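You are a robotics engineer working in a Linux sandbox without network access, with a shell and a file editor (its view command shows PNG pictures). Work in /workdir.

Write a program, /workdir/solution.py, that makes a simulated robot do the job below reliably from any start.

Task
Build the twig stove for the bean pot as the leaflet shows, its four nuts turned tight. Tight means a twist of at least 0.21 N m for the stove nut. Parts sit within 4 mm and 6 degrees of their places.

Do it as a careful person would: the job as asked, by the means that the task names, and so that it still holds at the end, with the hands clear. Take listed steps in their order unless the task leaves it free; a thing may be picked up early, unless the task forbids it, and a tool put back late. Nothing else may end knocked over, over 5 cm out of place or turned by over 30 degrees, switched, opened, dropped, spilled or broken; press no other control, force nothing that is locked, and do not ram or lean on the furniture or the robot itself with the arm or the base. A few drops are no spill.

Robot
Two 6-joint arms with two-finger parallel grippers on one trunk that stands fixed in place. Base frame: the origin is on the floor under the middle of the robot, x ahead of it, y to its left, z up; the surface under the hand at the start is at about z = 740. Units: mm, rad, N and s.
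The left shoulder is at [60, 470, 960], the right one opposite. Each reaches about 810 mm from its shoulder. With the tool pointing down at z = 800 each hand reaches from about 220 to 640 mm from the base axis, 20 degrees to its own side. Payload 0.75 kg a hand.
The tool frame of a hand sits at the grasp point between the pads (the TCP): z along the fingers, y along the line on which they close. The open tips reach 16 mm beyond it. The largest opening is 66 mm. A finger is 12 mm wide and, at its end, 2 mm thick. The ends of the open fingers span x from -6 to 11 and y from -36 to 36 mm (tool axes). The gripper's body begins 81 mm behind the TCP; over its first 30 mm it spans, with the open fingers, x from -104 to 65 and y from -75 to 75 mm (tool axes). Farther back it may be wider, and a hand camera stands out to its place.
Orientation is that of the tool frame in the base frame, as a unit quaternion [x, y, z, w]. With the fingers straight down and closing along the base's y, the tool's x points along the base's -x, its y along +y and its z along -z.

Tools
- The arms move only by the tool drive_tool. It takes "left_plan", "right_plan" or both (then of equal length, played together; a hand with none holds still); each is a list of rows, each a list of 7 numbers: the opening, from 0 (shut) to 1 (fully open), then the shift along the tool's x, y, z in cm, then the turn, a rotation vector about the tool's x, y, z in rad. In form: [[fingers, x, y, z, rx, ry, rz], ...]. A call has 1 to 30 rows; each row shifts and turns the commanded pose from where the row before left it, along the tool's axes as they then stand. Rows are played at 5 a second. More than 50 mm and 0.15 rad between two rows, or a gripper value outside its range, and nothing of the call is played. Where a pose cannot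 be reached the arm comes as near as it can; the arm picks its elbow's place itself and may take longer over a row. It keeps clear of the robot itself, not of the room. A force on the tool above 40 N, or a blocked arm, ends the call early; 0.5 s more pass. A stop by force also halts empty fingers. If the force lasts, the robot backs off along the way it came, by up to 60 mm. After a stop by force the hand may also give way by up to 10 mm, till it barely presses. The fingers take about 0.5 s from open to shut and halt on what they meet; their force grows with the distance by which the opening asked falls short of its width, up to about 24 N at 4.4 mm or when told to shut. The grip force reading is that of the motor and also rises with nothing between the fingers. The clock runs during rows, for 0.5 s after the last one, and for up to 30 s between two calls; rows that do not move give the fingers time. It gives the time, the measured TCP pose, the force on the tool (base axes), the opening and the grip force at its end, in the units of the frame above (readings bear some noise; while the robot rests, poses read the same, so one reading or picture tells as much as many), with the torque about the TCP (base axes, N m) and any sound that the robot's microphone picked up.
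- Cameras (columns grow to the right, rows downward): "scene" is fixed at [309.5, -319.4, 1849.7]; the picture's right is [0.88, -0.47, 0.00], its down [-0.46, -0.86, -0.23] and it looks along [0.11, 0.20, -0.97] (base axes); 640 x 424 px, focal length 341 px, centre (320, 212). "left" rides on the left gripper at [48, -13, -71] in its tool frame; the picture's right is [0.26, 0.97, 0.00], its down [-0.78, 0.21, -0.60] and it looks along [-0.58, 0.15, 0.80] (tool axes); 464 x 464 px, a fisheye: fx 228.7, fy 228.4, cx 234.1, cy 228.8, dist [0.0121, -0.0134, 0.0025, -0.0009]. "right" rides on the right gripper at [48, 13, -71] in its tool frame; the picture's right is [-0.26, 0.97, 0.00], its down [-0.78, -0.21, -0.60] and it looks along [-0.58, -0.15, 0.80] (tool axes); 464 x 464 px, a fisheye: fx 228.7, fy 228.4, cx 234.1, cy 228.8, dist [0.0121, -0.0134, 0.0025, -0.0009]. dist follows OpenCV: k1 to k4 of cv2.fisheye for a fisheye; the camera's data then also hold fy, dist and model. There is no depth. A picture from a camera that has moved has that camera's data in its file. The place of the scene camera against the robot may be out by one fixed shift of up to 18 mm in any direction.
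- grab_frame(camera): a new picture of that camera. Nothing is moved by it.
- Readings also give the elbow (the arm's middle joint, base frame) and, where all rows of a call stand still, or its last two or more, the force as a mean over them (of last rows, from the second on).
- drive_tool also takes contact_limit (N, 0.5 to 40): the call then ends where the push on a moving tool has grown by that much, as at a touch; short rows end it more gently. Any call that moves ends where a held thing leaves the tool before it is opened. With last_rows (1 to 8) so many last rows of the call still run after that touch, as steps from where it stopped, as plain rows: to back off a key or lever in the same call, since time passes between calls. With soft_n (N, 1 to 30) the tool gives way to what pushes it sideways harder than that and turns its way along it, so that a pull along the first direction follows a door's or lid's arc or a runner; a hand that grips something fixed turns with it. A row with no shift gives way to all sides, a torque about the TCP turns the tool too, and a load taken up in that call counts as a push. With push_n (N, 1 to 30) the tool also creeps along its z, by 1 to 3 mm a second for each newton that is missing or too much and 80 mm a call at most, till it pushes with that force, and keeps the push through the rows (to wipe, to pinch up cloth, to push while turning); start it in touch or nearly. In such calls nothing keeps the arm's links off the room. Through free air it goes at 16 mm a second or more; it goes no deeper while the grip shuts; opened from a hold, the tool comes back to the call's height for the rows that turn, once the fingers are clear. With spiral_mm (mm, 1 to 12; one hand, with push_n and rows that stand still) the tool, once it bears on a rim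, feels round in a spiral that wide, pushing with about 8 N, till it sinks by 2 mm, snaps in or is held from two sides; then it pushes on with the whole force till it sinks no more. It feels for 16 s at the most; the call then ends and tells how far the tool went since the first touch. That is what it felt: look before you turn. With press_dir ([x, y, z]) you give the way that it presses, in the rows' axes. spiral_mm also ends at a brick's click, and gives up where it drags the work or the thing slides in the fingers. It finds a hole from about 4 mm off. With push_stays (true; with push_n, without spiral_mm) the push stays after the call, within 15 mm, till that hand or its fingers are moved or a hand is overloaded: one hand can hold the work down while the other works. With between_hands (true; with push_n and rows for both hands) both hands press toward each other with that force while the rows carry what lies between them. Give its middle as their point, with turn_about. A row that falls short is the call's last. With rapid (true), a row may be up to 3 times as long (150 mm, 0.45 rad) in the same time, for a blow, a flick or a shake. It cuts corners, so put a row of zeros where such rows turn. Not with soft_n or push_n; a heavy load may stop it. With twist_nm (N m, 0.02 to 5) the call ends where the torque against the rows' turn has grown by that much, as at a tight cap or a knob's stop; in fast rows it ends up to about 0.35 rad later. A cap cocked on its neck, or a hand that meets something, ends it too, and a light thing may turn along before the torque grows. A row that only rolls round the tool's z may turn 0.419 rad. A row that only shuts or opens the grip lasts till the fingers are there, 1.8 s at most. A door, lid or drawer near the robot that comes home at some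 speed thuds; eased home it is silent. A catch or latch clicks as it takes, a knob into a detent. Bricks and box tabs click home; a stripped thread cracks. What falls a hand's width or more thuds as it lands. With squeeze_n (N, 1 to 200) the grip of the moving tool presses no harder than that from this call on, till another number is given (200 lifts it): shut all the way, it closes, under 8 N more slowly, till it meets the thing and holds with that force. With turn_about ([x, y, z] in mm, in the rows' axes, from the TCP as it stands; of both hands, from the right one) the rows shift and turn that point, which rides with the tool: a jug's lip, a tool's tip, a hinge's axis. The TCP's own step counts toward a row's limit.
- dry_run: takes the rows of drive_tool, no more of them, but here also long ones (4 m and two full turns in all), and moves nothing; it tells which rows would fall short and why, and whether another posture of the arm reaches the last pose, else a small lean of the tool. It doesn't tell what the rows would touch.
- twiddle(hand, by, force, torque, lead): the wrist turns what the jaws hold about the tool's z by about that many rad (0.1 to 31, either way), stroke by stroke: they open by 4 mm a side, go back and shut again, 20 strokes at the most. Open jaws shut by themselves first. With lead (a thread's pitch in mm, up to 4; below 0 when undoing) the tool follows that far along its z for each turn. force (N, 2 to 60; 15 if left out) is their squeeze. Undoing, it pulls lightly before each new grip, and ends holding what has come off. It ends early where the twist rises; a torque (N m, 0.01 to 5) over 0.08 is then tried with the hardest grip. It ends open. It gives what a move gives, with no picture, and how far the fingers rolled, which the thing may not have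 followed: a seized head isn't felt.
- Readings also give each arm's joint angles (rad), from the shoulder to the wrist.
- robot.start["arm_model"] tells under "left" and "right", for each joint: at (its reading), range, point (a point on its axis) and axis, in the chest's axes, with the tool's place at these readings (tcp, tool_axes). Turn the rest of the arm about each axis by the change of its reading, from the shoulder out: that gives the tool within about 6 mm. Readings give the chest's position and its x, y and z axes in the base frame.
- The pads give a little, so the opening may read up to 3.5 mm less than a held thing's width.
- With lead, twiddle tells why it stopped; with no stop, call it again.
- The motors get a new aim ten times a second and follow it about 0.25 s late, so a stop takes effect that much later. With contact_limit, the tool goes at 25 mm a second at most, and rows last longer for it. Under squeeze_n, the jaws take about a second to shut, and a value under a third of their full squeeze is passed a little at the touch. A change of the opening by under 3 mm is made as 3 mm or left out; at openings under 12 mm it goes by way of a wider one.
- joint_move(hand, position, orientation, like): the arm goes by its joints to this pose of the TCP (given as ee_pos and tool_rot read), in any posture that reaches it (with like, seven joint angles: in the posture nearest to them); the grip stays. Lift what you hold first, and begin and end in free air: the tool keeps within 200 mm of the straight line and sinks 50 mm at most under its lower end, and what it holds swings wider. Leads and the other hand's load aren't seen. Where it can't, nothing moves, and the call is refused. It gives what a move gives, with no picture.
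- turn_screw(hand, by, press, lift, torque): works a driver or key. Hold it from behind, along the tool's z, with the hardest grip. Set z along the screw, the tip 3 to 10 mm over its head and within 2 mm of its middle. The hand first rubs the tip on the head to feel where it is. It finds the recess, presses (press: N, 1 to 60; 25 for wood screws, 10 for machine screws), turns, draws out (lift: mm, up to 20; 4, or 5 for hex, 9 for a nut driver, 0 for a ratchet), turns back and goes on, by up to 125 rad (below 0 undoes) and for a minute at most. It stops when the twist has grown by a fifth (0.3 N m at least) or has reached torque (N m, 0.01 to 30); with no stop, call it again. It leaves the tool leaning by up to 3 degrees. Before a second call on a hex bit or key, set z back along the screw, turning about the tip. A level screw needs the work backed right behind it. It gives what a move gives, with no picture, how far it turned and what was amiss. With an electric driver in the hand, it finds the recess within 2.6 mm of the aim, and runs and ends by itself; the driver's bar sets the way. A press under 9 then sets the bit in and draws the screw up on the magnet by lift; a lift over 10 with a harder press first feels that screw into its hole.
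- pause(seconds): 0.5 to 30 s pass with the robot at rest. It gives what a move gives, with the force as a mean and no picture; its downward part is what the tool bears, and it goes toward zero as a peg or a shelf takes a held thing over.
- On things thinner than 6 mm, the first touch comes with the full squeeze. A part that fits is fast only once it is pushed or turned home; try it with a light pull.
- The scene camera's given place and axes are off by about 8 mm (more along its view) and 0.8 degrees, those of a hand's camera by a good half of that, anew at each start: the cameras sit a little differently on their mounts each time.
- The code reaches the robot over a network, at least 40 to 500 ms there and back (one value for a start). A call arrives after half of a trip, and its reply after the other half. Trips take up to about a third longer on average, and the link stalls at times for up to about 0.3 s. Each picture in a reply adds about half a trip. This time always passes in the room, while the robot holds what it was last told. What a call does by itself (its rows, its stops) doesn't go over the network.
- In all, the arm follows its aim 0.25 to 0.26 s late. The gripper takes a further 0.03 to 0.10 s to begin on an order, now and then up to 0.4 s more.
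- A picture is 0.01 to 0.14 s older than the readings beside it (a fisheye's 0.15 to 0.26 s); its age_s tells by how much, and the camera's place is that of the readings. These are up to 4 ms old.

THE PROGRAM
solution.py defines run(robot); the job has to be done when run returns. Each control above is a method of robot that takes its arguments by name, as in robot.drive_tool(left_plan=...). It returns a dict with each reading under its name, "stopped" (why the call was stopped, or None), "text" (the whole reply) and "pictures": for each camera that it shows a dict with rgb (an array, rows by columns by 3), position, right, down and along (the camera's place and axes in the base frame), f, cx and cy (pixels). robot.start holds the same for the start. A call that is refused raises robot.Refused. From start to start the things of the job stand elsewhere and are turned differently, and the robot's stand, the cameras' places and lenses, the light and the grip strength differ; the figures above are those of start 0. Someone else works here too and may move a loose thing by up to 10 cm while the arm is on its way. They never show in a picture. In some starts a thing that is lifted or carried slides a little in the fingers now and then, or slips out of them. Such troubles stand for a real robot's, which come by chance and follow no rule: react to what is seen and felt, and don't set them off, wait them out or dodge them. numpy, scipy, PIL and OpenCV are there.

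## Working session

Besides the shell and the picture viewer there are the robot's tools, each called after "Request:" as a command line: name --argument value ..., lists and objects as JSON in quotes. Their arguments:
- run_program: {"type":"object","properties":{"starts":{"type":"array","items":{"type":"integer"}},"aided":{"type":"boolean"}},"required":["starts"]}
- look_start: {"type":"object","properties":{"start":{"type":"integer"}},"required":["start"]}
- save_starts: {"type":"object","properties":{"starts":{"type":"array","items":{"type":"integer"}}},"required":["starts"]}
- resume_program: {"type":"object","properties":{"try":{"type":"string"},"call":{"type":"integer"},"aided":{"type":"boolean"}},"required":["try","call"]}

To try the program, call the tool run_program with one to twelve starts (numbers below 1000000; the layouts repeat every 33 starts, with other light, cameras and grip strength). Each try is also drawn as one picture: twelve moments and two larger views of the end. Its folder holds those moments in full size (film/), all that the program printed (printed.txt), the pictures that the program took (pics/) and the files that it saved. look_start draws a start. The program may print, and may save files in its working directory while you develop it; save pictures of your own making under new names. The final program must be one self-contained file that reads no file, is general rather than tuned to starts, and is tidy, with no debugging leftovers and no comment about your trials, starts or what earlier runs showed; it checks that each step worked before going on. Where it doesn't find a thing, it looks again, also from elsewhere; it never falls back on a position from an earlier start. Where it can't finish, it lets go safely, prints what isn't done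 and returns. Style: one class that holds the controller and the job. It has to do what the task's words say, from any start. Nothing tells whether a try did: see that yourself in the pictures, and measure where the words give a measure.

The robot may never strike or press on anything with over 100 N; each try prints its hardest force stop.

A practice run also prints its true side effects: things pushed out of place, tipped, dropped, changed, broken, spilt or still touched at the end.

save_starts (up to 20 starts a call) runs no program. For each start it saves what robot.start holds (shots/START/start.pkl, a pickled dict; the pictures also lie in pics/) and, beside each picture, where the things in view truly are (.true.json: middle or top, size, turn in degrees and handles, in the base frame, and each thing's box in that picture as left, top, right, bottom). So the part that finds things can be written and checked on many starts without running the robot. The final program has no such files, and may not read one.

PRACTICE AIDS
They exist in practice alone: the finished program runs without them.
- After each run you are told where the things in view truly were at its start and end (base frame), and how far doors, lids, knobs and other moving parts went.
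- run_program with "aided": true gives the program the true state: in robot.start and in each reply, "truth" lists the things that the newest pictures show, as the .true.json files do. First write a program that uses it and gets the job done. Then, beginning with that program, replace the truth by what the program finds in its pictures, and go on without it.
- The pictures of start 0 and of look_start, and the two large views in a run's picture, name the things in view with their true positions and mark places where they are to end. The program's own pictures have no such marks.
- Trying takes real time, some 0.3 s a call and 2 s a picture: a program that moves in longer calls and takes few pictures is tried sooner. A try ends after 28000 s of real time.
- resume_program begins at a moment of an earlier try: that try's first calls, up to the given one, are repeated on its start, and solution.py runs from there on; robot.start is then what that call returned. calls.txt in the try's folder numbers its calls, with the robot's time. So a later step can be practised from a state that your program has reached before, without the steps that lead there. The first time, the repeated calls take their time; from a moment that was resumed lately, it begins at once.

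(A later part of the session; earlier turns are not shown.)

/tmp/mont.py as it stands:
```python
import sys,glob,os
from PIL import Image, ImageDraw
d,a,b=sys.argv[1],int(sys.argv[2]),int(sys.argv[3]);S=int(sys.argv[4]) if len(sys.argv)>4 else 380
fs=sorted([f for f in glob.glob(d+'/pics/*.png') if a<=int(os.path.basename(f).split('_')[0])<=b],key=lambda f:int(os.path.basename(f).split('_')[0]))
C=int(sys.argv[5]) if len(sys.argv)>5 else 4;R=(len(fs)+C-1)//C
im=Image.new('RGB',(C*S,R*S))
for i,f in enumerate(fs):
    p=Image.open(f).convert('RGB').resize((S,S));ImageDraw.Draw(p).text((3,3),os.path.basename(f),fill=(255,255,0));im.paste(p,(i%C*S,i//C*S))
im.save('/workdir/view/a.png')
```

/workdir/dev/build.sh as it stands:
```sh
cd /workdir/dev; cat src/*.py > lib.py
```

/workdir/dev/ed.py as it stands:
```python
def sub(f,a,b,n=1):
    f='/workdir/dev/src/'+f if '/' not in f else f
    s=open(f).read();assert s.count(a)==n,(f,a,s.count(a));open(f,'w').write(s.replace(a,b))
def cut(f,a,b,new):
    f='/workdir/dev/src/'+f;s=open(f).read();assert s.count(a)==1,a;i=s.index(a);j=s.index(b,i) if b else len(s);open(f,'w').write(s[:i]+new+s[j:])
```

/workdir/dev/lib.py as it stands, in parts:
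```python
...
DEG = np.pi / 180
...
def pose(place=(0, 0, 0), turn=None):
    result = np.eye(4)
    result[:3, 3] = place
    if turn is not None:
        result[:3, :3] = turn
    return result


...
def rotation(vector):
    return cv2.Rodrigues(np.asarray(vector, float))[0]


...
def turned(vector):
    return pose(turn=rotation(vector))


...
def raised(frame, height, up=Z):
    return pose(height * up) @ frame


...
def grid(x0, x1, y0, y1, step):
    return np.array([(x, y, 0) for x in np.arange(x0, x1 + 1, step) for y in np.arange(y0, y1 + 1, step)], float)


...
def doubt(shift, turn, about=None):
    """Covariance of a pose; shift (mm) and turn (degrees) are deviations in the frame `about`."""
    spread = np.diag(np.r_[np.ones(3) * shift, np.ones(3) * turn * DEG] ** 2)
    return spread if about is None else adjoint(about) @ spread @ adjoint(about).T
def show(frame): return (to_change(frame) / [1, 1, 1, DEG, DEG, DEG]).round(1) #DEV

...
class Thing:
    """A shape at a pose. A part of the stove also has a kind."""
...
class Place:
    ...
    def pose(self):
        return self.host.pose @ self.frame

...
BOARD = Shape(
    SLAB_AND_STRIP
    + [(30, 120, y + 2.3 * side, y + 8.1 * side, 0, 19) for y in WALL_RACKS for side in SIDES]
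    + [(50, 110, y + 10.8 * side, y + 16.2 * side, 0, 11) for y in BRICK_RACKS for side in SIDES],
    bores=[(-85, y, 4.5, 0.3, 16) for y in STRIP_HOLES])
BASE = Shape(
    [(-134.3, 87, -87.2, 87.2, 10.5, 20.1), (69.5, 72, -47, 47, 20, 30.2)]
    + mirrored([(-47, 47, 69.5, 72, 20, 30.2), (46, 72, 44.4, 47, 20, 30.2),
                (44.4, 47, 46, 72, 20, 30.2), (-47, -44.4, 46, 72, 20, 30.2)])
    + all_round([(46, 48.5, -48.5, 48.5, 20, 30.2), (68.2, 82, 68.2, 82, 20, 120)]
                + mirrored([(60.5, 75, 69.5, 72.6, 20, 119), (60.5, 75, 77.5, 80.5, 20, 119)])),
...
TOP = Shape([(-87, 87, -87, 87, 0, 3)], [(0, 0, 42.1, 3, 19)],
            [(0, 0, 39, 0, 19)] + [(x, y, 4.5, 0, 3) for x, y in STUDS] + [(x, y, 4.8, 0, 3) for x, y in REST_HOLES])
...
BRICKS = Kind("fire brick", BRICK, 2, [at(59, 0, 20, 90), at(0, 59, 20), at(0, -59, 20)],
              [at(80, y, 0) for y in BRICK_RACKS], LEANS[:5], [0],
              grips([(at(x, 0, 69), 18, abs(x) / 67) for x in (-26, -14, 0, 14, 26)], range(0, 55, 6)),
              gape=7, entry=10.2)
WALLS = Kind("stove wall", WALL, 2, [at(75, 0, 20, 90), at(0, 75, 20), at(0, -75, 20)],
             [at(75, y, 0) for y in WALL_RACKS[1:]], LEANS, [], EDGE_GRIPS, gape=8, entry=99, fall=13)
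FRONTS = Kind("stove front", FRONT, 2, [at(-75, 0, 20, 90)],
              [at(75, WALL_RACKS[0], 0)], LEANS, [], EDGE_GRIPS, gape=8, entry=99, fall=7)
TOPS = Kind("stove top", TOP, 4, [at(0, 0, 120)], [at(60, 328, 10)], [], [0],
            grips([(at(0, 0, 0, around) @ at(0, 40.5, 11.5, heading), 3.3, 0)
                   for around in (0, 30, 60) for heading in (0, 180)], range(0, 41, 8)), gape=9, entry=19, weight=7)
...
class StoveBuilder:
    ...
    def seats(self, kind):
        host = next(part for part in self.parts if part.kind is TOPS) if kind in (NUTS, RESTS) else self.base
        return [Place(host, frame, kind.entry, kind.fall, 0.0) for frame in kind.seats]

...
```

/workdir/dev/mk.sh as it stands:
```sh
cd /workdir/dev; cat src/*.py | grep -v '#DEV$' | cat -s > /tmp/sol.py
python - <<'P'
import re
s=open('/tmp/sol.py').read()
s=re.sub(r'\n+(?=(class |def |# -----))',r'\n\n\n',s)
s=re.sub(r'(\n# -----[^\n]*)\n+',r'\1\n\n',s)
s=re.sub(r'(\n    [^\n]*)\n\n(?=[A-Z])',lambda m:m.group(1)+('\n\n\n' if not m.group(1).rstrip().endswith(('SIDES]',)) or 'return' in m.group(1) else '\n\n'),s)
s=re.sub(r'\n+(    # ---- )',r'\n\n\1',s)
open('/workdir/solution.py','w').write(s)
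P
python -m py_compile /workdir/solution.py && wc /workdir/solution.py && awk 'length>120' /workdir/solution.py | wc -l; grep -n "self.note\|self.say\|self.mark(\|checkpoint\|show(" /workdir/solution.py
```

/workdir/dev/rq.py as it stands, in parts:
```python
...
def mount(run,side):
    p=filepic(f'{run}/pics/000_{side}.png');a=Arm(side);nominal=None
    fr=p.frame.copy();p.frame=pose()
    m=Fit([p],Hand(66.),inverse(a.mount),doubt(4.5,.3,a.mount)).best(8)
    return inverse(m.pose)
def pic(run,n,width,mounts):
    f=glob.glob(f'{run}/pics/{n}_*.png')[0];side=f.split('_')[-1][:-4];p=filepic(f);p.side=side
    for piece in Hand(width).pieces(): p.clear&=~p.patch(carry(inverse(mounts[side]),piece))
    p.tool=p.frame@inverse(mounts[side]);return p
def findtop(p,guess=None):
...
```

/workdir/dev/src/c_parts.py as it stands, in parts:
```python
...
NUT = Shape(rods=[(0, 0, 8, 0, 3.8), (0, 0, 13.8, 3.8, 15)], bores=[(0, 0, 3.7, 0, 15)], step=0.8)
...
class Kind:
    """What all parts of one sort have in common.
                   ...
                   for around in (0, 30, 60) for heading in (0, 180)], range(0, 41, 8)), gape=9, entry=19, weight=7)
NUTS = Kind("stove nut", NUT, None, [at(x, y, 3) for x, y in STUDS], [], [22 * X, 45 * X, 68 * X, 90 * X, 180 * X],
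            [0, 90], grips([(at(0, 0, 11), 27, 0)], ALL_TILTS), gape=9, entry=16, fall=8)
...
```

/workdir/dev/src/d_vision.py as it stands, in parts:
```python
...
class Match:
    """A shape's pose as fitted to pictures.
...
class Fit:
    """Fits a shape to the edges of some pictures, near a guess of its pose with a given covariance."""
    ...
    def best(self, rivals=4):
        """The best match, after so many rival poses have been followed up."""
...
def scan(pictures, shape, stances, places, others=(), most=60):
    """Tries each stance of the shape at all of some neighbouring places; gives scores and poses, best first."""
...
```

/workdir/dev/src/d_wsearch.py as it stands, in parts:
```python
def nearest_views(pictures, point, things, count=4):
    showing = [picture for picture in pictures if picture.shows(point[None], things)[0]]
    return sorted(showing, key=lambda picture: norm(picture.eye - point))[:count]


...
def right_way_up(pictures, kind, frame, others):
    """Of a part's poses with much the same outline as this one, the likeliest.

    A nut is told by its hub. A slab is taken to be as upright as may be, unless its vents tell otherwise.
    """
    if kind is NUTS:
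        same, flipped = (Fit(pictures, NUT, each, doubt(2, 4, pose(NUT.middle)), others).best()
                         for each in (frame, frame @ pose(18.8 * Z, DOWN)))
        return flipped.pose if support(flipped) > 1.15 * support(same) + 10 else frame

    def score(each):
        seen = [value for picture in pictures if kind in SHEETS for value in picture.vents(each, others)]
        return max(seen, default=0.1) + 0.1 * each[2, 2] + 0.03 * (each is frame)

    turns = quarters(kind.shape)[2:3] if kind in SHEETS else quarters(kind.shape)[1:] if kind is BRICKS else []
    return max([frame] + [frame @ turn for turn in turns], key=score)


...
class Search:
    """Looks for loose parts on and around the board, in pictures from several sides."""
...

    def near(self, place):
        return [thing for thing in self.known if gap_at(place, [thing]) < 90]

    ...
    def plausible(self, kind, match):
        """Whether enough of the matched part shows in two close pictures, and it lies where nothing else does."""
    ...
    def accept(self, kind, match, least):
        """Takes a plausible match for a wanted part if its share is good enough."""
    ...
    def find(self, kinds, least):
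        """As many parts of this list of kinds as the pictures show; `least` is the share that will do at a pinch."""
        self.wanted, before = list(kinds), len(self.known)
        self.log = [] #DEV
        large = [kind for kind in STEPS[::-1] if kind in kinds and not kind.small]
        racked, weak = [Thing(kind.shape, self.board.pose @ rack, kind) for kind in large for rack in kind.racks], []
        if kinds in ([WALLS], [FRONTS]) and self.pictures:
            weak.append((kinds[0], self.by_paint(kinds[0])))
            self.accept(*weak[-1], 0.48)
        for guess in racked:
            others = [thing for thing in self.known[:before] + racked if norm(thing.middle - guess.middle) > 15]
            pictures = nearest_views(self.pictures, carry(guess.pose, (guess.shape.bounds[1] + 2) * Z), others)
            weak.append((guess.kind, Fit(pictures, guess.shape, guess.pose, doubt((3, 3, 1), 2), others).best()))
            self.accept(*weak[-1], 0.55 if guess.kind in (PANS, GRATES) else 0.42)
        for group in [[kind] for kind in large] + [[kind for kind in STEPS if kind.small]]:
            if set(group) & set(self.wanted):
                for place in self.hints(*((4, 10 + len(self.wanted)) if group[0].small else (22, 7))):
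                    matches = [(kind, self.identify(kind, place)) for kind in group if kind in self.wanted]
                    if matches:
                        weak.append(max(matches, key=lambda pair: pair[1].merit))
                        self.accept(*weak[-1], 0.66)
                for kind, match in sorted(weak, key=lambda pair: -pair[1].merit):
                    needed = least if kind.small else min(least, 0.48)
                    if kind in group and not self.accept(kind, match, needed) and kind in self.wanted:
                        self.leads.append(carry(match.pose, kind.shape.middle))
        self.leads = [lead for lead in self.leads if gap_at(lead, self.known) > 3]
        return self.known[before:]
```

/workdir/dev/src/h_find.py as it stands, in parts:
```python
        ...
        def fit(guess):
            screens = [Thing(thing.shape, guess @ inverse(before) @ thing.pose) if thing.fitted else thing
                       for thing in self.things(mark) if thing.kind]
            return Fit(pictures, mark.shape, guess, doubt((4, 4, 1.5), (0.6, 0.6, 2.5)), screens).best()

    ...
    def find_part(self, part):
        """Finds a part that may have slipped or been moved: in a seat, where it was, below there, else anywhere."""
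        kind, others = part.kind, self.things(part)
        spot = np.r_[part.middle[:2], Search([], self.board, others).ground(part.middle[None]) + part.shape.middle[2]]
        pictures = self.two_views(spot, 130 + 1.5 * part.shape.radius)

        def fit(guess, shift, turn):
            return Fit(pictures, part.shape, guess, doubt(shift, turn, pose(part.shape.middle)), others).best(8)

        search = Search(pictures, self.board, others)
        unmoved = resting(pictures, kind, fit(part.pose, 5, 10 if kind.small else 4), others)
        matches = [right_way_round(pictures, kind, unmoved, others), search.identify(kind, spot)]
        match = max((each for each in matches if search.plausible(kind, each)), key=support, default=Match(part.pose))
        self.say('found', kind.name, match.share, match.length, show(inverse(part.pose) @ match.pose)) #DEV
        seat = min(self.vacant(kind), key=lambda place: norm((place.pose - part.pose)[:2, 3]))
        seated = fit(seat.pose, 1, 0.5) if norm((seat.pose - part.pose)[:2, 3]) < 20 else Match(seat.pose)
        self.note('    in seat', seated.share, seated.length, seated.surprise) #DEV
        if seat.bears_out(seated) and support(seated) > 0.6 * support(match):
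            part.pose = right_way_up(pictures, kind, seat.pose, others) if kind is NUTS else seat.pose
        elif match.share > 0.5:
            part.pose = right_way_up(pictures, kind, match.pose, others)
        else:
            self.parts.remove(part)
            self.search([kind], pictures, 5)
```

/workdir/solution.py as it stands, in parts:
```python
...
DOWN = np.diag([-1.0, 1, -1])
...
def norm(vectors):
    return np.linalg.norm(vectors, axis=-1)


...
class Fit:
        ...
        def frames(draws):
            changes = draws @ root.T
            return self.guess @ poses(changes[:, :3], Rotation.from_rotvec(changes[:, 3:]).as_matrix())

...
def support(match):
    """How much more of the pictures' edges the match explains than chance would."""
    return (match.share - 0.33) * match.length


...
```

```bash
cd /workdir/dev; python - <<'E'
from ed import sub
sub('d_wsearch.py','''    def near(self, place):
''','''    def on_stove(self):
        """The best match of a top that lies askew on the stove; by single pictures, as it hides what steadies them."""
        seat = next(thing.pose for thing in self.known if thing.shape is BASE) @ TOPS.seats[0]
        stances = [turned(Z * angle * DEG) @ pose(turn=seat[:3, :3]) for angle in range(-44, 45, 4)]
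        places = np.vstack([grid(-70, 70, -70, 70, 5) + seat[:3, 3] + height * Z for height in (0, 16)])
        matches = [Fit([picture], TOP, guess, doubt(6, 5, pose(TOP.middle)), []).best(6)
                   for picture in nearest_views(self.pictures, seat[:3, 3] + 25 * Z, self.known, 3)
                   for _, guess in scan([picture], TOP, stances, places, most=150)[:3]]
        self.dbg = matches #DEV
        match = max((each for each in matches if each.share > 0.58), key=support, default=Match(seat))
        return Match(raised(match.pose, max(seat[2, 3] - match.pose[2, 3], 0)), match.share, match.length)

    def near(self, place):
''')
sub('d_wsearch.py','''        for guess in racked:
''','''        if kinds == [TOPS]:
            weak.append((TOPS, self.on_stove()))
            self.accept(*weak[-1], 0.58)
        for guess in racked:
''')
E
grep -n "class Match" -A22 src/d_vision.py; sh build.sh; cat > rq5.py <<'E'
from rq import *
import time
def trial(run,ns,base):
    mounts={s:mount(run,s) for s in ('left','right')}
    known=[Thing(BASE,base)]+[Thing(k.shape,base@s,k) for k in (BRICKS,WALLS,FRONTS) for s in k.seats]
    for n in ns:
        ps=[pic(run,k,66,mounts) for k in n]
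        board=Thing(BOARD,pose([400,0,740]))
        s=Search(ps,board,known);t=time.time();m=s.on_stove()
        print(n,round(m.share,2),int(m.length),show(m.pose).round(1),s.plausible(TOPS,m),[round(x.share,2) for x in s.dbg],round(time.time()-t,1))
base=pose([385,-90,752],rotation(Z*1*DEG))
import sys
run='/workdir/runs/074_start222'
trial(run,[(613,616),(606,609),(688,692)],base)
ns=sorted(int(os.path.basename(f).split('_')[0]) for f in glob.glob(run+'/pics/*.png') if 'scene' not in f)
ns=[n for n in ns if 380<n<545]
trial(run,[tuple(ns[i:i+2]) for i in range(0,len(ns)-1,2)],base)
E
python rq5.py
```

```text
216:class Match:
217-    """A shape's pose as fitted to pictures.
218-
219-    `share` is how much of its visible outline lies on their edges, `length` that outline's length
220-    in pixels, `information` what the pictures alone tell of the pose, and `surprise` how far the
221-    pose is from the one expected, in squared deviations. `demerit` is for a wrong colour. The edges
222-    of a lying pot rest are faint, as it mirrors the ground, so its gleam adds to its share.
223-    """
224-
225-    def __init__(self, frame, share=0.0, length=0.0, information=np.zeros((6, 6)), surprise=0.0):
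226-        self.pose, self.share, self.length = frame, share, length
227-        self.information, self.surprise, self.demerit = information, surprise, 0.0
228-
229-    @property
230-    def merit(self):
231-        return self.share - self.demerit - 0.002 * self.surprise * (1 + self.surprise / 8)
232-
233-
234-class Fit:
235-    """Fits a shape to the edges of some pictures, near a guess of its pose with a given covariance."""
236-
237-    def __init__(self, pictures, shape, guess, spread, others=()):
238-        self.pictures, self.shape, self.others = pictures, shape, others
(613, 616) 0.77 1753 [394.5 -98.1 872.    2.5  -3.1   5.8] True [np.float64(0.77), np.float64(0.77), np.float64(0.77), np.float64(0.71), np.float64(0.7), np.float64(0.71)] 0.8
(606, 609) 0.7 1667 [ 405.9 -101.   872.     1.4   -2.9    4.8] True [np.float64(0.7), np.float64(0.7), np.float64(0.7), np.float64(0.68), np.float64(0.68), np.float64(0.68)] 0.8
(688, 692) 0.72 1936 [395.5 -86.8 872.    3.2   3.4  20.3] True [np.float64(0.72), np.float64(0.72), np.float64(0.72), np.float64(0.56), np.float64(0.56), np.float64(0.56)] 0.8
(391, 396) 0.0 0 [385. -90. 872.   0.   0.   1.] False [np.float64(0.36), np.float64(0.36), np.float64(0.35), np.float64(0.31), np.float64(0.32), np.float64(0.34)] 0.8
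(399, 404) 0.0 0 [385. -90. 872.   0.   0.   1.] False [np.float64(0.31), np.float64(0.3), np.float64(0.32), np.float64(0.28), np.float64(0.31), np.float64(0.31)] 0.8
(407, 412) 0.0 0 [385. -90. 872.   0.   0.   1.] False [] 0.0
(418, 424) 0.0 0 [385. -90. 872.   0.   0.   1.] False [np.float64(0.39), np.float64(0.36), np.float64(0.38), np.float64(0.35), np.float64(0.38), np.float64(0.37)] 0.8
(434, 440) 0.0 0 [385. -90. 872.   0.   0.   1.] False [np.float64(0.37), np.float64(0.35), np.float64(0.36), np.float64(0.34), np.float64(0.36), np.float64(0.33)] 0.8
(443, 447) 0.0 0 [385. -90. 872.   0.   0.   1.] False [np.float64(0.35), np.float64(0.33), np.float64(0.34), np.float64(0.4), np.float64(0.28), np.float64(0.41)] 0.8
(451, 458) 0.0 0 [385. -90. 872.   0.   0.   1.] False [] 0.0
(464, 469) 0.0 0 [385. -90. 872.   0.   0.   1.] False [np.float64(0.25), np.float64(0.26), np.float64(0.31), np.float64(0.29), np.float64(0.28), np.float64(0.25)] 0.8
(480, 487) 0.0 0 [385. -90. 872.   0.   0.   1.] False [np.float64(0.3), np.float64(0.3), np.float64(0.25), np.float64(0.27), np.float64(0.25), np.float64(0.26)] 0.8
(490, 494) 0.0 0 [385. -90. 872.   0.   0.   1.] False [np.float64(0.4), np.float64(0.36), np.float64(0.4), np.float64(0.39), np.float64(0.39), np.float64(0.39)] 0.8
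(498, 507) 0.0 0 [385. -90. 872.   0.   0.   1.] False [] 0.0
(512, 517) 0.0 0 [385. -90. 872.   0.   0.   1.] False [np.float64(0.33), np.float64(0.33), np.float64(0.32), np.float64(0.33), np.float64(0.28), np.float64(0.31)] 0.8
(528, 534) 0.0 0 [385. -90. 872.   0.   0.   1.] False [np.float64(0.37), np.float64(0.34), np.float64(0.39), np.float64(0.32), np.float64(0.3), np.float64(0.32)] 0.8
(537, 541) 0.0 0 [385. -90. 872.   0.   0.   1.] False [np.float64(0.35), np.float64(0.36), np.float64(0.23)] 0.4
```

```bash
cd /workdir/dev; grep -n "def things" -A6 src/*.py; grep -n "self.base = \|self.base, \|self.search(" src/*.py; sh mk.sh; cd ..; python -c "import solution"; awk 'length>120' solution.py | wc -l; grep -c "DEV\|dbg" solution.py; diff solution.py dev/old/solution_074.py; cp solution.py dev/old/solution_075.py
```

```text
src/g_robot.py:34:    def things(self, *but):
src/g_robot.py-35-        """All that is known to stand about, but for these things and for what the hands hold."""
src/g_robot.py-36-        left_out = [*but, self.left.load, self.right.load]
src/g_robot.py-37-        return [thing for thing in self.fixtures + self.parts if thing not in left_out]
src/g_robot.py-38-
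src/g_robot.py-39-    def other(self, arm):
src/g_robot.py-40-        return self.left if arm is self.right else self.right
src/g_robot.py:24:        self.board = self.base = None
src/g_robot.py:219:                self.base = Thing(BASE, upright(level @ inverse(board.pose) @ base.pose, BOARD_TOP))
src/g_robot.py:240:        marks = [self.base, self.board, Thing(TOP, self.board.pose @ pose((60, 328, 10)))]
src/g_robot.py:265:        self.fixtures += [self.board, self.base, leaflet, Thing(WALL_AND_SILL, pose(Y * aside))]
src/g_robot.py:270:        self.search(self.lacking(), pictures, 2)
src/h_find.py:115:            self.search([kind], pictures, 5)
src/j_job.py:65:        self.in_work, grip = self.base, inverse(self.base.pose) @ tool
src/j_job.py:67:        self.grasp(arm, self.sight(self.look(arm), Place(self.base, grip)), width, "base")
src/j_job.py:105:            self.search([kind] * len(self.vacant(kind)), [], 4)
  2488  16700 135450 /workdir/solution.py
0
0
0
1004,1014d1003
<     def on_stove(self):
<         """The best match of a top that lies askew on the stove; by single pictures, as it hides what steadies them."""
<         seat = next(thing.pose for thing in self.known if thing.shape is BASE) @ TOPS.seats[0]
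<         stances = [turned(Z * angle * DEG) @ pose(turn=seat[:3, :3]) for angle in range(-44, 45, 4)]
<         places = np.vstack([grid(-70, 70, -70, 70, 5) + seat[:3, 3] + height * Z for height in (0, 16)])
<         matches = [Fit([picture], TOP, guess, doubt(6, 5, pose(TOP.middle)), []).best(6)
<                    for picture in nearest_views(self.pictures, seat[:3, 3] + 25 * Z, self.known, 3)
<                    for _, guess in scan([picture], TOP, stances, places, most=150)[:3]]
<         match = max((each for each in matches if each.share > 0.58), key=support, default=Match(seat))
<         return Match(raised(match.pose, max(seat[2, 3] - match.pose[2, 3], 0)), match.share, match.length)
< 
1059,1061d1047
<         if kinds == [TOPS]:
<             weak.append((TOPS, self.on_stove()))
<             self.accept(*weak[-1], 0.58)
```

Request:
run_program --starts '[224,225,226,227,228,229]'

```text
start 224: the program ran to its end; ended at 2449 s after 1161 calls; force stops 0; side effects: none; picture: runs/075_start224/film.png
truly, at the start (base frame, mm): stove base middle [469.0, -8.0, 821.0], turned -90.0 degrees; ash pan middle [543.0, 155.0, 763.0], turned -23.0 degrees; fire grate middle [402.0, 157.0, 766.0], turned -90.0 degrees; fire brick middle [512.0, -138.0, 795.0], turned 0.0 degrees; fire brick middle [512.0, -186.0, 795.0], turned 0.0 degrees; fire brick middle [512.0, -234.0, 795.0], turned 0.0 degrees; stove wall middle [507.0, -401.0, 801.0], turned 0.0 degrees; stove wall middle [507.0, -361.0, 801.0], turned 0.0 degrees; stove wall middle [507.0, -321.0, 801.0], turned 0.0 degrees; stove front middle [507.0, -281.0, 801.0], turned 0.0 degrees; stove top middle [492.0, 320.0, 771.0], turned -90.0 degrees; pot rest middle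 [277.0, -241.0, 774.0], turned 178.0 degrees; pot rest middle [403.0, -224.0, 774.0], turned 51.0 degrees; pot rest middle [329.0, -108.0, 774.0], turned 19.0 degrees; pot rest middle [319.0, -440.0, 762.0], turned -106.0 degrees; twig bar middle [307.0, -188.0, 770.0], turned -54.0 degrees
truly, at the end (base frame, mm): stove base middle [430.0, 1.0, 821.0], turned -89.0 degrees; ash pan middle [454.0, 0.0, 783.0], turned -89.0 degrees; fire grate middle [454.0, 0.0, 801.0], turned 91.0 degrees; fire brick middle [512.0, 1.0, 815.0], turned 90.0 degrees; fire brick middle [452.0, 60.0, 815.0], turned -179.0 degrees; stove wall middle [454.0, -75.0, 821.0], turned -179.0 degrees; stove front middle [379.0, 0.0, 821.0], turned 91.0 degrees; stove top middle [453.0, 1.0, 881.0], turned 0.0 degrees; pot rest middle [452.0, 62.0, 884.0], turned 155.0 degrees; pot rest middle [391.0, 1.0, 884.0], turned 69.0 degrees; pot rest middle [453.0, -59.0, 884.0], turned 12.0 degrees; pot rest middle [514.0, 2.0, 884.0], turned -2.0 degrees; twig bar middle [341.0, 0.0, 790.0], turned 91.0 degrees; stove nut middle [378.0, 75.0, 882.0], turned 13.0 degrees; stove nut middle [379.0, -75.0, 882.0], turned 48.0 degrees; stove nut middle [528.0, 77.0, 882.0], turned 142.0 degrees
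Setback: the stove nut is not where it was
Setback: stopped in row 5 (left hand): the arm was blocked; the commanded pose is now the measured one
A nut is tight at 0.34 N m.
A nut is tight at 0.26 N m.
A nut is tight at 0.35 N m.
A nut is tight at 0.33 N m.
The stove is built.

start 225: the program ran to its end; ended at 1669 s after 909 calls; force stops 0; side effects: none; picture: runs/075_start225/film.png
truly, at the start (base frame, mm): stove base middle [418.0, -58.0, 821.0], turned -90.0 degrees; ash pan middle [477.0, 107.0, 763.0], turned -90.0 degrees; fire grate middle [352.0, 107.0, 766.0], turned -90.0 degrees; fire brick middle [462.0, -188.0, 795.0], turned 0.0 degrees; fire brick middle [462.0, -236.0, 795.0], turned 0.0 degrees; fire brick middle [462.0, -284.0, 795.0], turned 0.0 degrees; stove wall middle [457.0, -451.0, 801.0], turned 0.0 degrees; stove wall middle [457.0, -411.0, 801.0], turned 0.0 degrees; stove wall middle [457.0, -371.0, 801.0], turned 0.0 degrees; stove front middle [457.0, -331.0, 801.0], turned 0.0 degrees; stove top middle [442.0, 270.0, 771.0], turned -90.0 degrees; pot rest middle [353.0, -462.0, 774.0], turned -126.0 degrees; pot rest middle [243.0, -301.0, 774.0], turned -125.0 degrees; pot rest middle [298.0, -194.0, 777.0], turned 102.0 degrees; pot rest middle [209.0, -26.0, 762.0], turned 35.0 degrees; twig bar middle [234.0, -448.0, 758.0], turned -10.0 degrees
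truly, at the end (base frame, mm): stove base middle [418.0, -58.0, 821.0], turned -90.0 degrees; ash pan middle [442.0, -58.0, 783.0], turned 0.0 degrees; fire grate middle [442.0, -57.0, 801.0], turned -90.0 degrees; fire brick middle [501.0, -57.0, 815.0], turned 90.0 degrees; fire brick middle [442.0, -117.0, 815.0], turned -180.0 degrees; stove wall middle [442.0, -133.0, 821.0], turned -180.0 degrees; stove front middle [367.0, -57.0, 821.0], turned 90.0 degrees; stove top middle [442.0, -58.0, 881.0], turned 0.0 degrees; pot rest middle [441.0, 2.0, 884.0], turned -121.0 degrees; pot rest middle [441.0, -119.0, 884.0], turned 58.0 degrees; pot rest middle [381.0, -58.0, 884.0], turned 12.0 degrees; pot rest middle [502.0, -59.0, 884.0], turned -137.0 degrees; twig bar middle [328.0, -58.0, 790.0], turned 90.0 degrees; stove nut middle [517.0, 17.0, 882.0], turned 30.0 degrees; stove nut middle [367.0, -133.0, 882.0], turned 113.0 degrees; stove nut middle [517.0, -133.0, 882.0], turned -88.0 degrees
A nut is tight at 0.38 N m.
A nut is tight at 0.40 N m.
A nut is tight at 0.46 N m.
A nut is tight at 0.54 N m.
Setback: stopped in row 4 (right hand): the held thing left the tool; the commanded pose is now the measured one
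The stove is built.

start 226: the program ran to its end; ended at 2301 s after 1150 calls; force stops 0; side effects: none; picture: runs/075_start226/film.png
truly, at the start (base frame, mm): stove base middle [558.0, 21.0, 821.0], turned -92.0 degrees; ash pan middle [621.0, 184.0, 763.0], turned -92.0 degrees; fire grate middle [496.0, 188.0, 766.0], turned -92.0 degrees; fire brick middle [598.0, -110.0, 795.0], turned -2.0 degrees; fire brick middle [596.0, -158.0, 795.0], turned -2.0 degrees; fire brick middle [595.0, -206.0, 795.0], turned -2.0 degrees; stove wall middle [585.0, -373.0, 801.0], turned -2.0 degrees; stove wall middle [586.0, -333.0, 801.0], turned -2.0 degrees; stove wall middle [587.0, -293.0, 801.0], turned -2.0 degrees; stove front middle [589.0, -253.0, 801.0], turned -2.0 degrees; stove top middle [591.0, 348.0, 771.0], turned -92.0 degrees; pot rest middle [516.0, -137.0, 774.0], turned -151.0 degrees; pot rest middle [396.0, -2.0, 774.0], turned -82.0 degrees; pot rest middle [666.0, -120.0, 774.0], turned 162.0 degrees; pot rest middle [471.0, -320.0, 774.0], turned 63.0 degrees; twig bar middle [521.0, -401.0, 770.0], turned -11.0 degrees
truly, at the end (base frame, mm): stove base middle [470.0, 40.0, 821.0], turned -90.0 degrees; ash pan middle [494.0, 39.0, 783.0], turned -90.0 degrees; fire grate middle [495.0, 39.0, 801.0], turned -90.0 degrees; fire brick middle [493.0, -17.0, 815.0], turned 0.0 degrees; fire brick middle [552.0, 41.0, 815.0], turned 91.0 degrees; stove wall middle [493.0, -35.0, 821.0], turned 0.0 degrees; stove front middle [418.0, 39.0, 821.0], turned 91.0 degrees; stove top middle [495.0, 39.0, 881.0], turned -90.0 degrees; pot rest middle [496.0, -22.0, 884.0], turned -175.0 degrees; pot rest middle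 [556.0, 39.0, 884.0], turned 116.0 degrees; pot rest middle [495.0, 100.0, 884.0], turned 178.0 degrees; pot rest middle [435.0, 38.0, 884.0], turned 26.0 degrees; twig bar middle [381.0, 39.0, 790.0], turned 90.0 degrees; stove nut middle [418.0, 115.0, 882.0], turned -136.0 degrees; stove nut middle [569.0, -34.0, 882.0], turned -132.0 degrees; stove nut middle [568.0, 116.0, 882.0], turned 56.0 degrees
A nut is tight at 0.41 N m.
A nut is tight at 0.47 N m.
A nut is tight at 0.54 N m.
A nut is tight at 0.30 N m.
The stove is built.

start 227: the program ran to its end; ended at 2248 s after 1076 calls; force stops 0; side effects: none; picture: runs/075_start227/film.png
truly, at the start (base frame, mm): stove base middle [519.0, -13.0, 821.0], turned -90.0 degrees; ash pan middle [578.0, 152.0, 763.0], turned -90.0 degrees; fire grate middle [400.0, 162.0, 766.0], turned -165.0 degrees; fire brick middle [562.0, -143.0, 795.0], turned 0.0 degrees; fire brick middle [562.0, -191.0, 795.0], turned 0.0 degrees; fire brick middle [562.0, -239.0, 795.0], turned 0.0 degrees; stove wall middle [556.0, -406.0, 801.0], turned 0.0 degrees; stove wall middle [556.0, -366.0, 801.0], turned 0.0 degrees; stove wall middle [556.0, -326.0, 801.0], turned 0.0 degrees; stove front middle [556.0, -286.0, 801.0], turned 0.0 degrees; stove top middle [544.0, 315.0, 771.0], turned -90.0 degrees; pot rest middle [430.0, -164.0, 774.0], turned 171.0 degrees; pot rest middle [336.0, -204.0, 774.0], turned 129.0 degrees; pot rest middle [330.0, -334.0, 774.0], turned -91.0 degrees; pot rest middle [670.0, -246.0, 750.0], turned 103.0 degrees; twig bar middle [322.0, -401.0, 764.0], turned -142.0 degrees
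truly, at the end (base frame, mm): stove base middle [432.0, 5.0, 821.0], turned -89.0 degrees; ash pan middle [454.0, 5.0, 783.0], turned -89.0 degrees; fire grate middle [455.0, 4.0, 801.0], turned -89.0 degrees; fire brick middle [514.0, 7.0, 815.0], turned 91.0 degrees; fire brick middle [454.0, 65.0, 815.0], turned -179.0 degrees; stove wall middle [456.0, -69.0, 821.0], turned -179.0 degrees; stove wall middle [455.0, 81.0, 821.0], turned 1.0 degrees; stove front middle [380.0, 4.0, 821.0], turned 91.0 degrees; stove top middle [455.0, 5.0, 881.0], turned -88.0 degrees; pot rest middle [394.0, 3.0, 884.0], turned 31.0 degrees; pot rest middle [458.0, -55.0, 884.0], turned 22.0 degrees; pot rest middle [517.0, 7.0, 884.0], turned -163.0 degrees; pot rest middle [454.0, 66.0, 884.0], turned 102.0 degrees; twig bar middle [342.0, 4.0, 790.0], turned -88.0 degrees; stove nut middle [531.0, -69.0, 882.0], turned -8.0 degrees; stove nut middle [529.0, 81.0, 882.0], turned 89.0 degrees
A nut is tight at 0.54 N m.
A nut is tight at 0.33 N m.
Setback: the stove nut is not where it was
A nut is tight at 0.52 N m.
Setback: the stove nut is not where it was
A nut is tight at 0.42 N m.
Setback: the twig bar has moved
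The stove is built.

start 228: the program ran to its end; ended at 1624 s after 839 calls; force stops 0; side effects: none; picture: runs/075_start228/film.png
truly, at the start (base frame, mm): stove base middle [419.0, -58.0, 821.0], turned -90.0 degrees; ash pan middle [477.0, 107.0, 763.0], turned -90.0 degrees; fire grate middle [352.0, 107.0, 766.0], turned -90.0 degrees; fire brick middle [462.0, -188.0, 795.0], turned 0.0 degrees; fire brick middle [462.0, -236.0, 795.0], turned 0.0 degrees; fire brick middle [462.0, -284.0, 795.0], turned 0.0 degrees; stove wall middle [457.0, -451.0, 801.0], turned 0.0 degrees; stove wall middle [457.0, -411.0, 801.0], turned 0.0 degrees; stove wall middle [457.0, -371.0, 801.0], turned 0.0 degrees; stove front middle [457.0, -331.0, 801.0], turned 0.0 degrees; stove top middle [442.0, 270.0, 771.0], turned -90.0 degrees; pot rest middle [284.0, -75.0, 774.0], turned 91.0 degrees; pot rest middle [341.0, -499.0, 762.0], turned 109.0 degrees; twig bar middle [211.0, -402.0, 758.0], turned 89.0 degrees; stove nut middle [313.0, 391.0, 747.0], turned -115.0 degrees; stove nut middle [261.0, 144.0, 759.0], turned 77.0 degrees
truly, at the end (base frame, mm): stove base middle [419.0, -57.0, 821.0], turned -90.0 degrees; fire grate middle [443.0, -59.0, 801.0], turned -90.0 degrees; fire brick middle [501.0, -58.0, 815.0], turned 90.0 degrees; fire brick middle [441.0, -117.0, 815.0], turned 0.0 degrees; stove wall middle [443.0, 18.0, 821.0], turned -180.0 degrees; stove wall middle [442.0, -132.0, 821.0], turned -180.0 degrees; stove front middle [367.0, -58.0, 821.0], turned 90.0 degrees; stove top middle [443.0, -58.0, 881.0], turned 90.0 degrees; pot rest middle [504.0, -58.0, 884.0], turned 100.0 degrees; pot rest middle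 [443.0, -119.0, 884.0], turned 158.0 degrees; pot rest middle [443.0, 2.0, 884.0], turned 74.0 degrees; pot rest middle [382.0, -58.0, 884.0], turned -159.0 degrees; twig bar middle [329.0, -57.0, 790.0], turned -90.0 degrees; stove nut middle [367.0, -132.0, 882.0], turned -89.0 degrees; stove nut middle [367.0, 18.0, 882.0], turned -84.0 degrees; stove nut middle [517.0, -132.0, 882.0], turned 35.0 degrees
A nut is tight at 0.35 N m.
A nut is tight at 0.40 N m.
A nut is tight at 0.31 N m.
A nut is tight at 0.38 N m.
The stove is built.

start 229: the program ran to its end; ended at 3229 s after 1570 calls; force stops 0; side effects: none; picture: runs/075_start229/film.png
truly, at the start (base frame, mm): stove base middle [513.0, -49.0, 821.0], turned -92.0 degrees; ash pan middle [578.0, 113.0, 763.0], turned -92.0 degrees; fire grate middle [453.0, 118.0, 766.0], turned -92.0 degrees; fire brick middle [552.0, -181.0, 795.0], turned -2.0 degrees; fire brick middle [550.0, -229.0, 795.0], turned -2.0 degrees; fire brick middle [548.0, -277.0, 795.0], turned -2.0 degrees; stove wall middle [536.0, -443.0, 801.0], turned -2.0 degrees; stove wall middle [538.0, -403.0, 801.0], turned -2.0 degrees; stove wall middle [539.0, -363.0, 801.0], turned -2.0 degrees; stove front middle [541.0, -323.0, 801.0], turned -2.0 degrees; stove top middle [550.0, 278.0, 771.0], turned -92.0 degrees; pot rest middle [632.0, -398.0, 762.0], turned -41.0 degrees; pot rest middle [424.0, -468.0, 774.0], turned -71.0 degrees; pot rest middle [310.0, -446.0, 774.0], turned 85.0 degrees; pot rest middle [328.0, -278.0, 774.0], turned -85.0 degrees; twig bar middle [331.0, -391.0, 770.0], turned 99.0 degrees
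truly, at the end (base frame, mm): stove base middle [433.0, -47.0, 821.0], turned -90.0 degrees; ash pan middle [456.0, -48.0, 783.0], turned -90.0 degrees; fire grate middle [457.0, -49.0, 801.0], turned -90.0 degrees; fire brick middle [458.0, -107.0, 815.0], turned 0.0 degrees; fire brick middle [515.0, -47.0, 815.0], turned 91.0 degrees; stove wall middle [457.0, 28.0, 821.0], turned -180.0 degrees; stove wall middle [458.0, -122.0, 821.0], turned -180.0 degrees; stove front middle [382.0, -48.0, 821.0], turned -90.0 degrees; stove top middle [459.0, -49.0, 881.0], turned -180.0 degrees; pot rest middle [632.0, -398.0, 762.0], turned -41.0 degrees; pot rest middle [425.0, -470.0, 774.0], turned -71.0 degrees; pot rest middle [311.0, -448.0, 774.0], turned 85.0 degrees; pot rest middle [329.0, -280.0, 774.0], turned -85.0 degrees; twig bar middle [332.0, -393.0, 770.0], turned 98.0 degrees; stove nut middle [391.0, 200.0, 765.0], turned 132.0 degrees; stove nut middle [531.0, 29.0, 882.0], turned 1.0 degrees
Setback: stopped in row 5 (right hand): the arm was blocked; the commanded pose is now the measured one
Setback: stopped in row 5 (right hand): the arm was blocked; the commanded pose is now the measured one
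Setback: stopped in row 5 (right hand): the arm was blocked; the commanded pose is now the measured one
Setback: stopped in row 10 (right hand): the held thing left the tool; the commanded pose is now the measured one
A nut is tight at 0.51 N m.
Setback: stopped in row 6 (left hand): the held thing left the tool; the commanded pose is now the measured one
Setback: the nut does not get tight
Setback: the stove nut does not go into its place
Setback: the stove nut does not go into its place
Setback: the stove nut does not go into its place
Setback: the stove nut does not go into its place
Setback: the stove nut has slid in the fingers
Setback: the stove nut did not stay where it was put
Setback: the stove nut does not go into its place
Setback: the stove nut does not go into its place
Setback: the stove nut does not go into its place
Setback: the stove nut does not go into its place
Setback: the stove nut does not go into its place
Setback: the stove nut does not go into its place
Not fitted: stove nut, stove nut, stove nut, pot rest, pot rest, pot rest, pot rest, twig bar.
```

```bash
cd /workdir; ls runs/075_start229/pics | grep png | sort -n | awk -F_ '$1>=780' | sed 's/.png//' | tr '\n' ' '; echo; grep -v "drive_tool$\|grab_frame$\|joint_move$" runs/075_start229/calls.txt | tail -20; ls runs/075_start229
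```

```text
783_left 786_left 789_left 798_left 800_left 809_left 813_left 823_left 825_left 835_left 842_right 845_right 850_left 853_left 861_left 865_left 873_left 878_left 887_left 891_left 902_left 905_left 915_left 922_right 925_right 929_left 931_left 939_left 942_left 951_left 953_left 962_left 965_left 975_left 978_left 987_left 995_right 998_right 1002_left 1004_left 1012_left 1014_left 1022_left 1026_left 1034_left 1037_left 1047_left 1049_left 1059_left 1066_right 1070_right 1074_left 1076_left 1083_left 1089_left 1098_left 1102_left 1111_left 1113_left 1122_left 1129_right 1132_right 1136_left 1138_left 1141_left 1147_left 1150_left 1153_left 1156_left 1160_right 1163_right 1167_left 1171_right 1175_left 1179_right 1184_left 1191_left 1196_left 1200_left 1202_left 1210_left 1214_left 1222_left 1224_left 1233_left 1238_left 1248_left 1251_left 1262_left 1269_right 1272_right 1276_left 1280_left 1287_left 1289_left 1298_left 1303_left 1311_left 1315_left 1325_left 1327_left 1337_left 1344_right 1347_right 1351_left 1353_left 1360_left 1364_left 1372_left 1376_left 1384_left 1387_left 1397_left 1402_left 1411_left 1418_right 1421_right 1425_left 1427_left 1435_left 1439_left 1447_left 1451_left 1460_left 1462_left 1471_left 1476_left 1485_left 1492_right 1495_right 1499_left 1501_left 1508_left 1512_left 1520_left 1522_left 1530_left 1533_left 1543_left 1546_left 1556_left 1563_right 1566_right 1570_left 1572_left 1579_left 1582_left 1590_left 1594_left 1602_left 1607_left 1617_left 1620_left 1629_left 1633_left 1636_left 1640_left 1643_left 
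calls.txt
film
film.png
pics
printed.txt
solution.py
```

View /workdir/runs/075_start229/film.png

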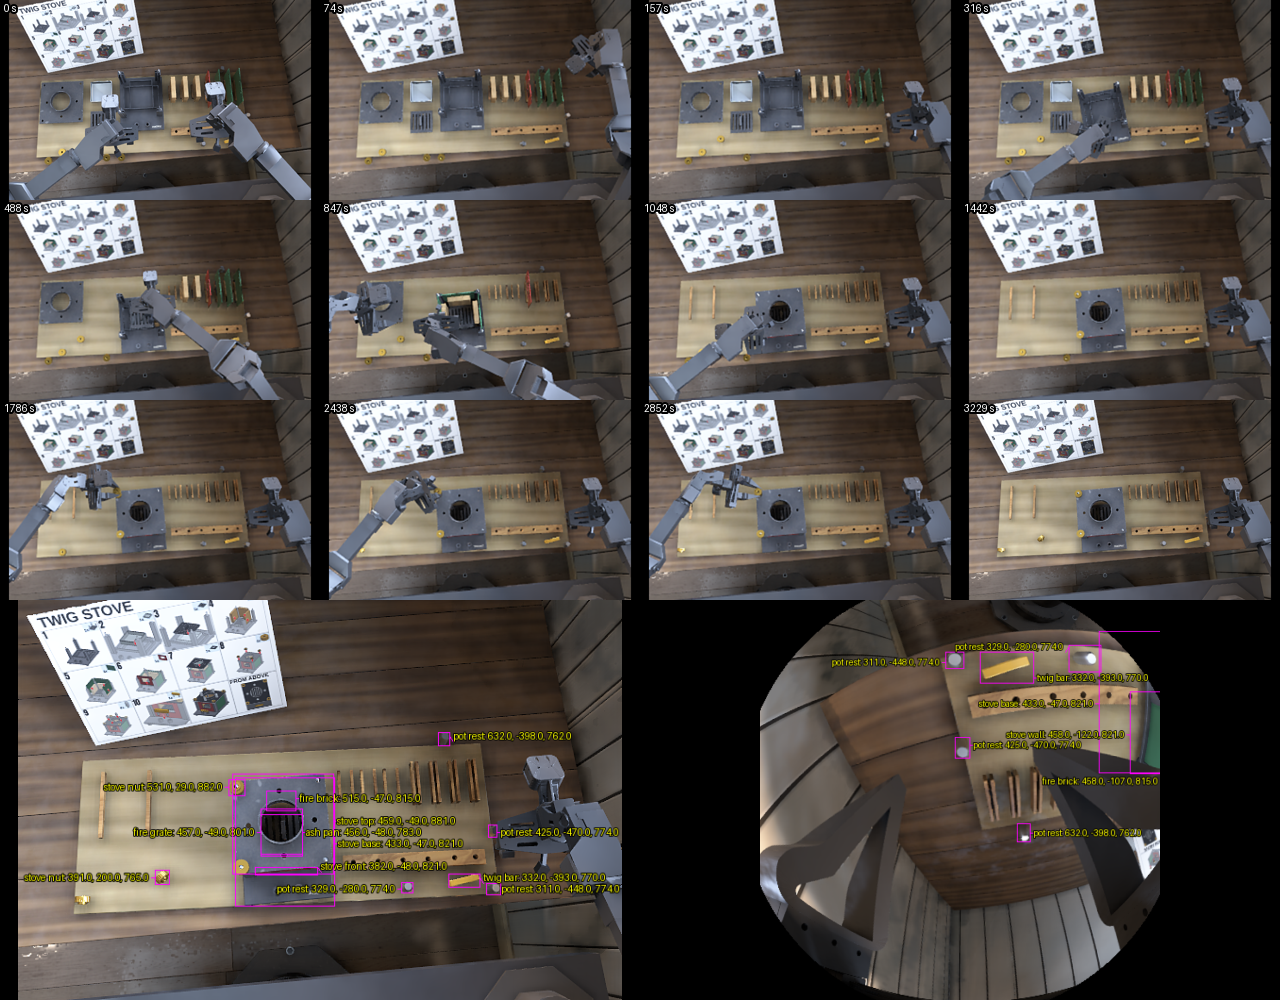

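```bash
cd /workdir; python /tmp/mont.py /workdir/runs/075_start229 640 878 300 7; grep -n "def vacant" -A5 dev/src/h_plan.py; grep -n "def next_pair" -A16 dev/src/h_plan.py;  grep -n "def loose" -A4 dev/src/h_plan.py
```

```text
76:    def vacant(self, kind):
77-        return [seat for seat in self.seats(kind) if not any(map(seat.has, self.fitted(kind)))]
78-
79-    def lacking(self):
80-        """The kinds of the parts that are still to be fitted, in their order."""
81-        return [kind for kind in STEPS for _ in kind.seats[len(self.fitted(kind)):]]
131:    def next_pair(self, parts, seats):
132-        """The part to fit next and its seat, of like parts that are shared out among the seats at the least effort.
133-
134-        The easiest goes first, unless another would be hemmed in later on.
135-        """
136-        for part, seat in itertools.product(parts, seats):
137-            if seat.has(part):
138-                return part, seat
139-
140-        def joined(take, put):
141-            return min((take + put).min(), min(take.min(), 15) + min(put.min(), 15) + RELAY_EFFORT)
142-
143-        def rank(pair):
144-            seat, part = seats[pair[0]], parts[pair[1]]
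145-            others = [Thing(part.shape, other.pose) for other in seats if other is not seat]
146-            later = joined(self.taking(part, *others)[0].min(1), self.putting(part, seat, *others))
147-            return part is not self.in_work, 3 * efforts[pair] - 2 * later
83:    def loose(self, *kinds):
84-        return [part for part in self.parts if part.kind in kinds and not part.fitted]
85-
86-    def holder(self, part):
87-        return next((arm for arm in self.arms if arm.load is part), None)
```

View /workdir/view/a.png

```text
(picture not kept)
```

```bash
cd /workdir/dev; python - <<'E'
from ed import sub
sub('h_find.py','''        seated = fit(seat.pose, 1, 0.5) if norm((seat.pose - part.pose)[:2, 3]) < 20 else Match(seat.pose)
''','''        frames = [seat.pose, seat.pose @ NUT_FLIP] if kind is NUTS else [seat.pose]
        fits = [fit(frame, 1, 0.5) if norm((seat.pose - part.pose)[:2, 3]) < 20 else Match(frame) for frame in frames]
        seated = max(fits, key=support)
''')
sub('h_find.py','''            part.pose = right_way_up(pictures, kind, seat.pose, others) if kind is NUTS else seat.pose
''','''            part.pose = right_way_up(pictures, kind, frames[fits.index(seated)], others) if kind is NUTS else seat.pose
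''')
sub('d_wsearch.py','frame @ pose(18.8 * Z, DOWN)','frame @ NUT_FLIP')
sub('c_parts.py','NUTS = Kind(','NUT_FLIP = pose(18.8 * Z, DOWN)\nNUTS = Kind(')
E
sh build.sh; sh mk.sh; cat > rq6.py <<'E'
from rq import *
run='/workdir/runs/075_start229';mounts={s:mount(run,s) for s in ('left','right')}
for n in (743,746,750):
    p=pic(run,n,66,mounts)
    g=scan([p],TOP,[turned(Z*a*DEG) for a in range(-8,9,4)],grid(430,490,-80,-20,4)+872*Z,most=150)[:2]
    t=max((findtop(p,x) for _,x in g),key=lambda m:m.share)
    for s in NUTS.seats:
        f=t.pose@s
        if f[1,3]>-30:
            ms=[Fit([p],NUT,x,doubt(1,.5,pose(NUT.middle)),[Thing(TOP,t.pose)]).best(8) for x in (f,f@NUT_FLIP)]
            print(n,round(t.share,2),f[:2,3].round(),[(round(m.share,2),int(m.length),round(m.surprise,1),round(support(m))) for m in ms])
E
timeout 60 python rq6.py; cd ..; python -c "import solution"; awk 'length>120' solution.py | wc -l; diff solution.py dev/old/solution_075.py; cp solution.py dev/old/solution_076.py
```

```text
  2491  16723 135623 /workdir/solution.py
0
743 0.68 [391.  39.] [(np.float64(0.78), 124, np.float64(5.0), 55), (np.float64(0.49), 180, np.float64(5.2), 28)]
743 0.68 [541.  35.] [(np.float64(0.74), 102, np.float64(9.5), 42), (np.float64(0.65), 154, np.float64(10.6), 50)]
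746 0.64 [377.  47.] [(np.float64(0.84), 210, np.float64(5.7), 107), (np.float64(0.52), 316, np.float64(5.3), 61)]
746 0.64 [526.  48.] [(np.float64(0.72), 172, np.float64(12.4), 66), (np.float64(0.7), 286, np.float64(15.6), 106)]
750 0.67 [376.  18.] [(0.0, 0, 0.0, 0), (0.0, 0, 0.0, 0)]
750 0.67 [526.  25.] [(np.float64(0.74), 190, np.float64(15.6), 78), (np.float64(0.75), 298, np.float64(15.4), 124)]
0
519d518
< NUT_FLIP = pose(18.8 * Z, DOWN)
892c891
<                          for each in (frame, frame @ NUT_FLIP))
---
>                          for each in (frame, frame @ pose(18.8 * Z, DOWN)))
1742,1744c1741
<         frames = [seat.pose, seat.pose @ NUT_FLIP] if kind is NUTS else [seat.pose]
<         fits = [fit(frame, 1, 0.5) if norm((seat.pose - part.pose)[:2, 3]) < 20 else Match(frame) for frame in frames]
<         seated = max(fits, key=support)
---
>         seated = fit(seat.pose, 1, 0.5) if norm((seat.pose - part.pose)[:2, 3]) < 20 else Match(seat.pose)
1746c1743
<             part.pose = right_way_up(pictures, kind, frames[fits.index(seated)], others) if kind is NUTS else seat.pose
---
>             part.pose = right_way_up(pictures, kind, seat.pose, others) if kind is NUTS else seat.pose
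```

```bash
cd /workdir/dev; python - <<'E'
from ed import sub
sub('h_find.py','''        frames = [seat.pose, seat.pose @ NUT_FLIP] if kind is NUTS else [seat.pose]
        fits = [fit(frame, 1, 0.5) if norm((seat.pose - part.pose)[:2, 3]) < 20 else Match(frame) for frame in frames]
''','''        frames, play = ([seat.pose, seat.pose @ NUT_FLIP], 1.5) if kind is NUTS else ([seat.pose], 1)
        fits = [fit(each, play, 0.5) if norm((seat.pose - part.pose)[:2, 3]) < 20 else Match(each) for each in frames]
''')
E
sh mk.sh; cd ..; python -c "import solution"; awk 'length>120' solution.py | wc -l; sed -n 1728,1753p solution.py; cp solution.py dev/old/solution_076.py
```

```text
  2491  16726 135641 /workdir/solution.py
0
0
    def find_part(self, part):
        """Finds a part that may have slipped or been moved: in a seat, where it was, below there, else anywhere."""
        kind, others = part.kind, self.things(part)
        spot = np.r_[part.middle[:2], Search([], self.board, others).ground(part.middle[None]) + part.shape.middle[2]]
        pictures = self.two_views(spot, 130 + 1.5 * part.shape.radius)

        def fit(guess, shift, turn):
            return Fit(pictures, part.shape, guess, doubt(shift, turn, pose(part.shape.middle)), others).best(8)

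        search = Search(pictures, self.board, others)
        unmoved = resting(pictures, kind, fit(part.pose, 5, 10 if kind.small else 4), others)
        matches = [right_way_round(pictures, kind, unmoved, others), search.identify(kind, spot)]
        match = max((each for each in matches if search.plausible(kind, each)), key=support, default=Match(part.pose))
        seat = min(self.vacant(kind), key=lambda place: norm((place.pose - part.pose)[:2, 3]))
        frames, play = ([seat.pose, seat.pose @ NUT_FLIP], 1.5) if kind is NUTS else ([seat.pose], 1)
        fits = [fit(each, play, 0.5) if norm((seat.pose - part.pose)[:2, 3]) < 20 else Match(each) for each in frames]
        seated = max(fits, key=support)
        if seat.bears_out(seated) and support(seated) > 0.6 * support(match):
            part.pose = right_way_up(pictures, kind, frames[fits.index(seated)], others) if kind is NUTS else seat.pose
        elif match.share > 0.5:
            part.pose = right_way_up(pictures, kind, match.pose, others)
        else:
            self.parts.remove(part)
            self.search([kind], pictures, 5)

    # ---- planning
```

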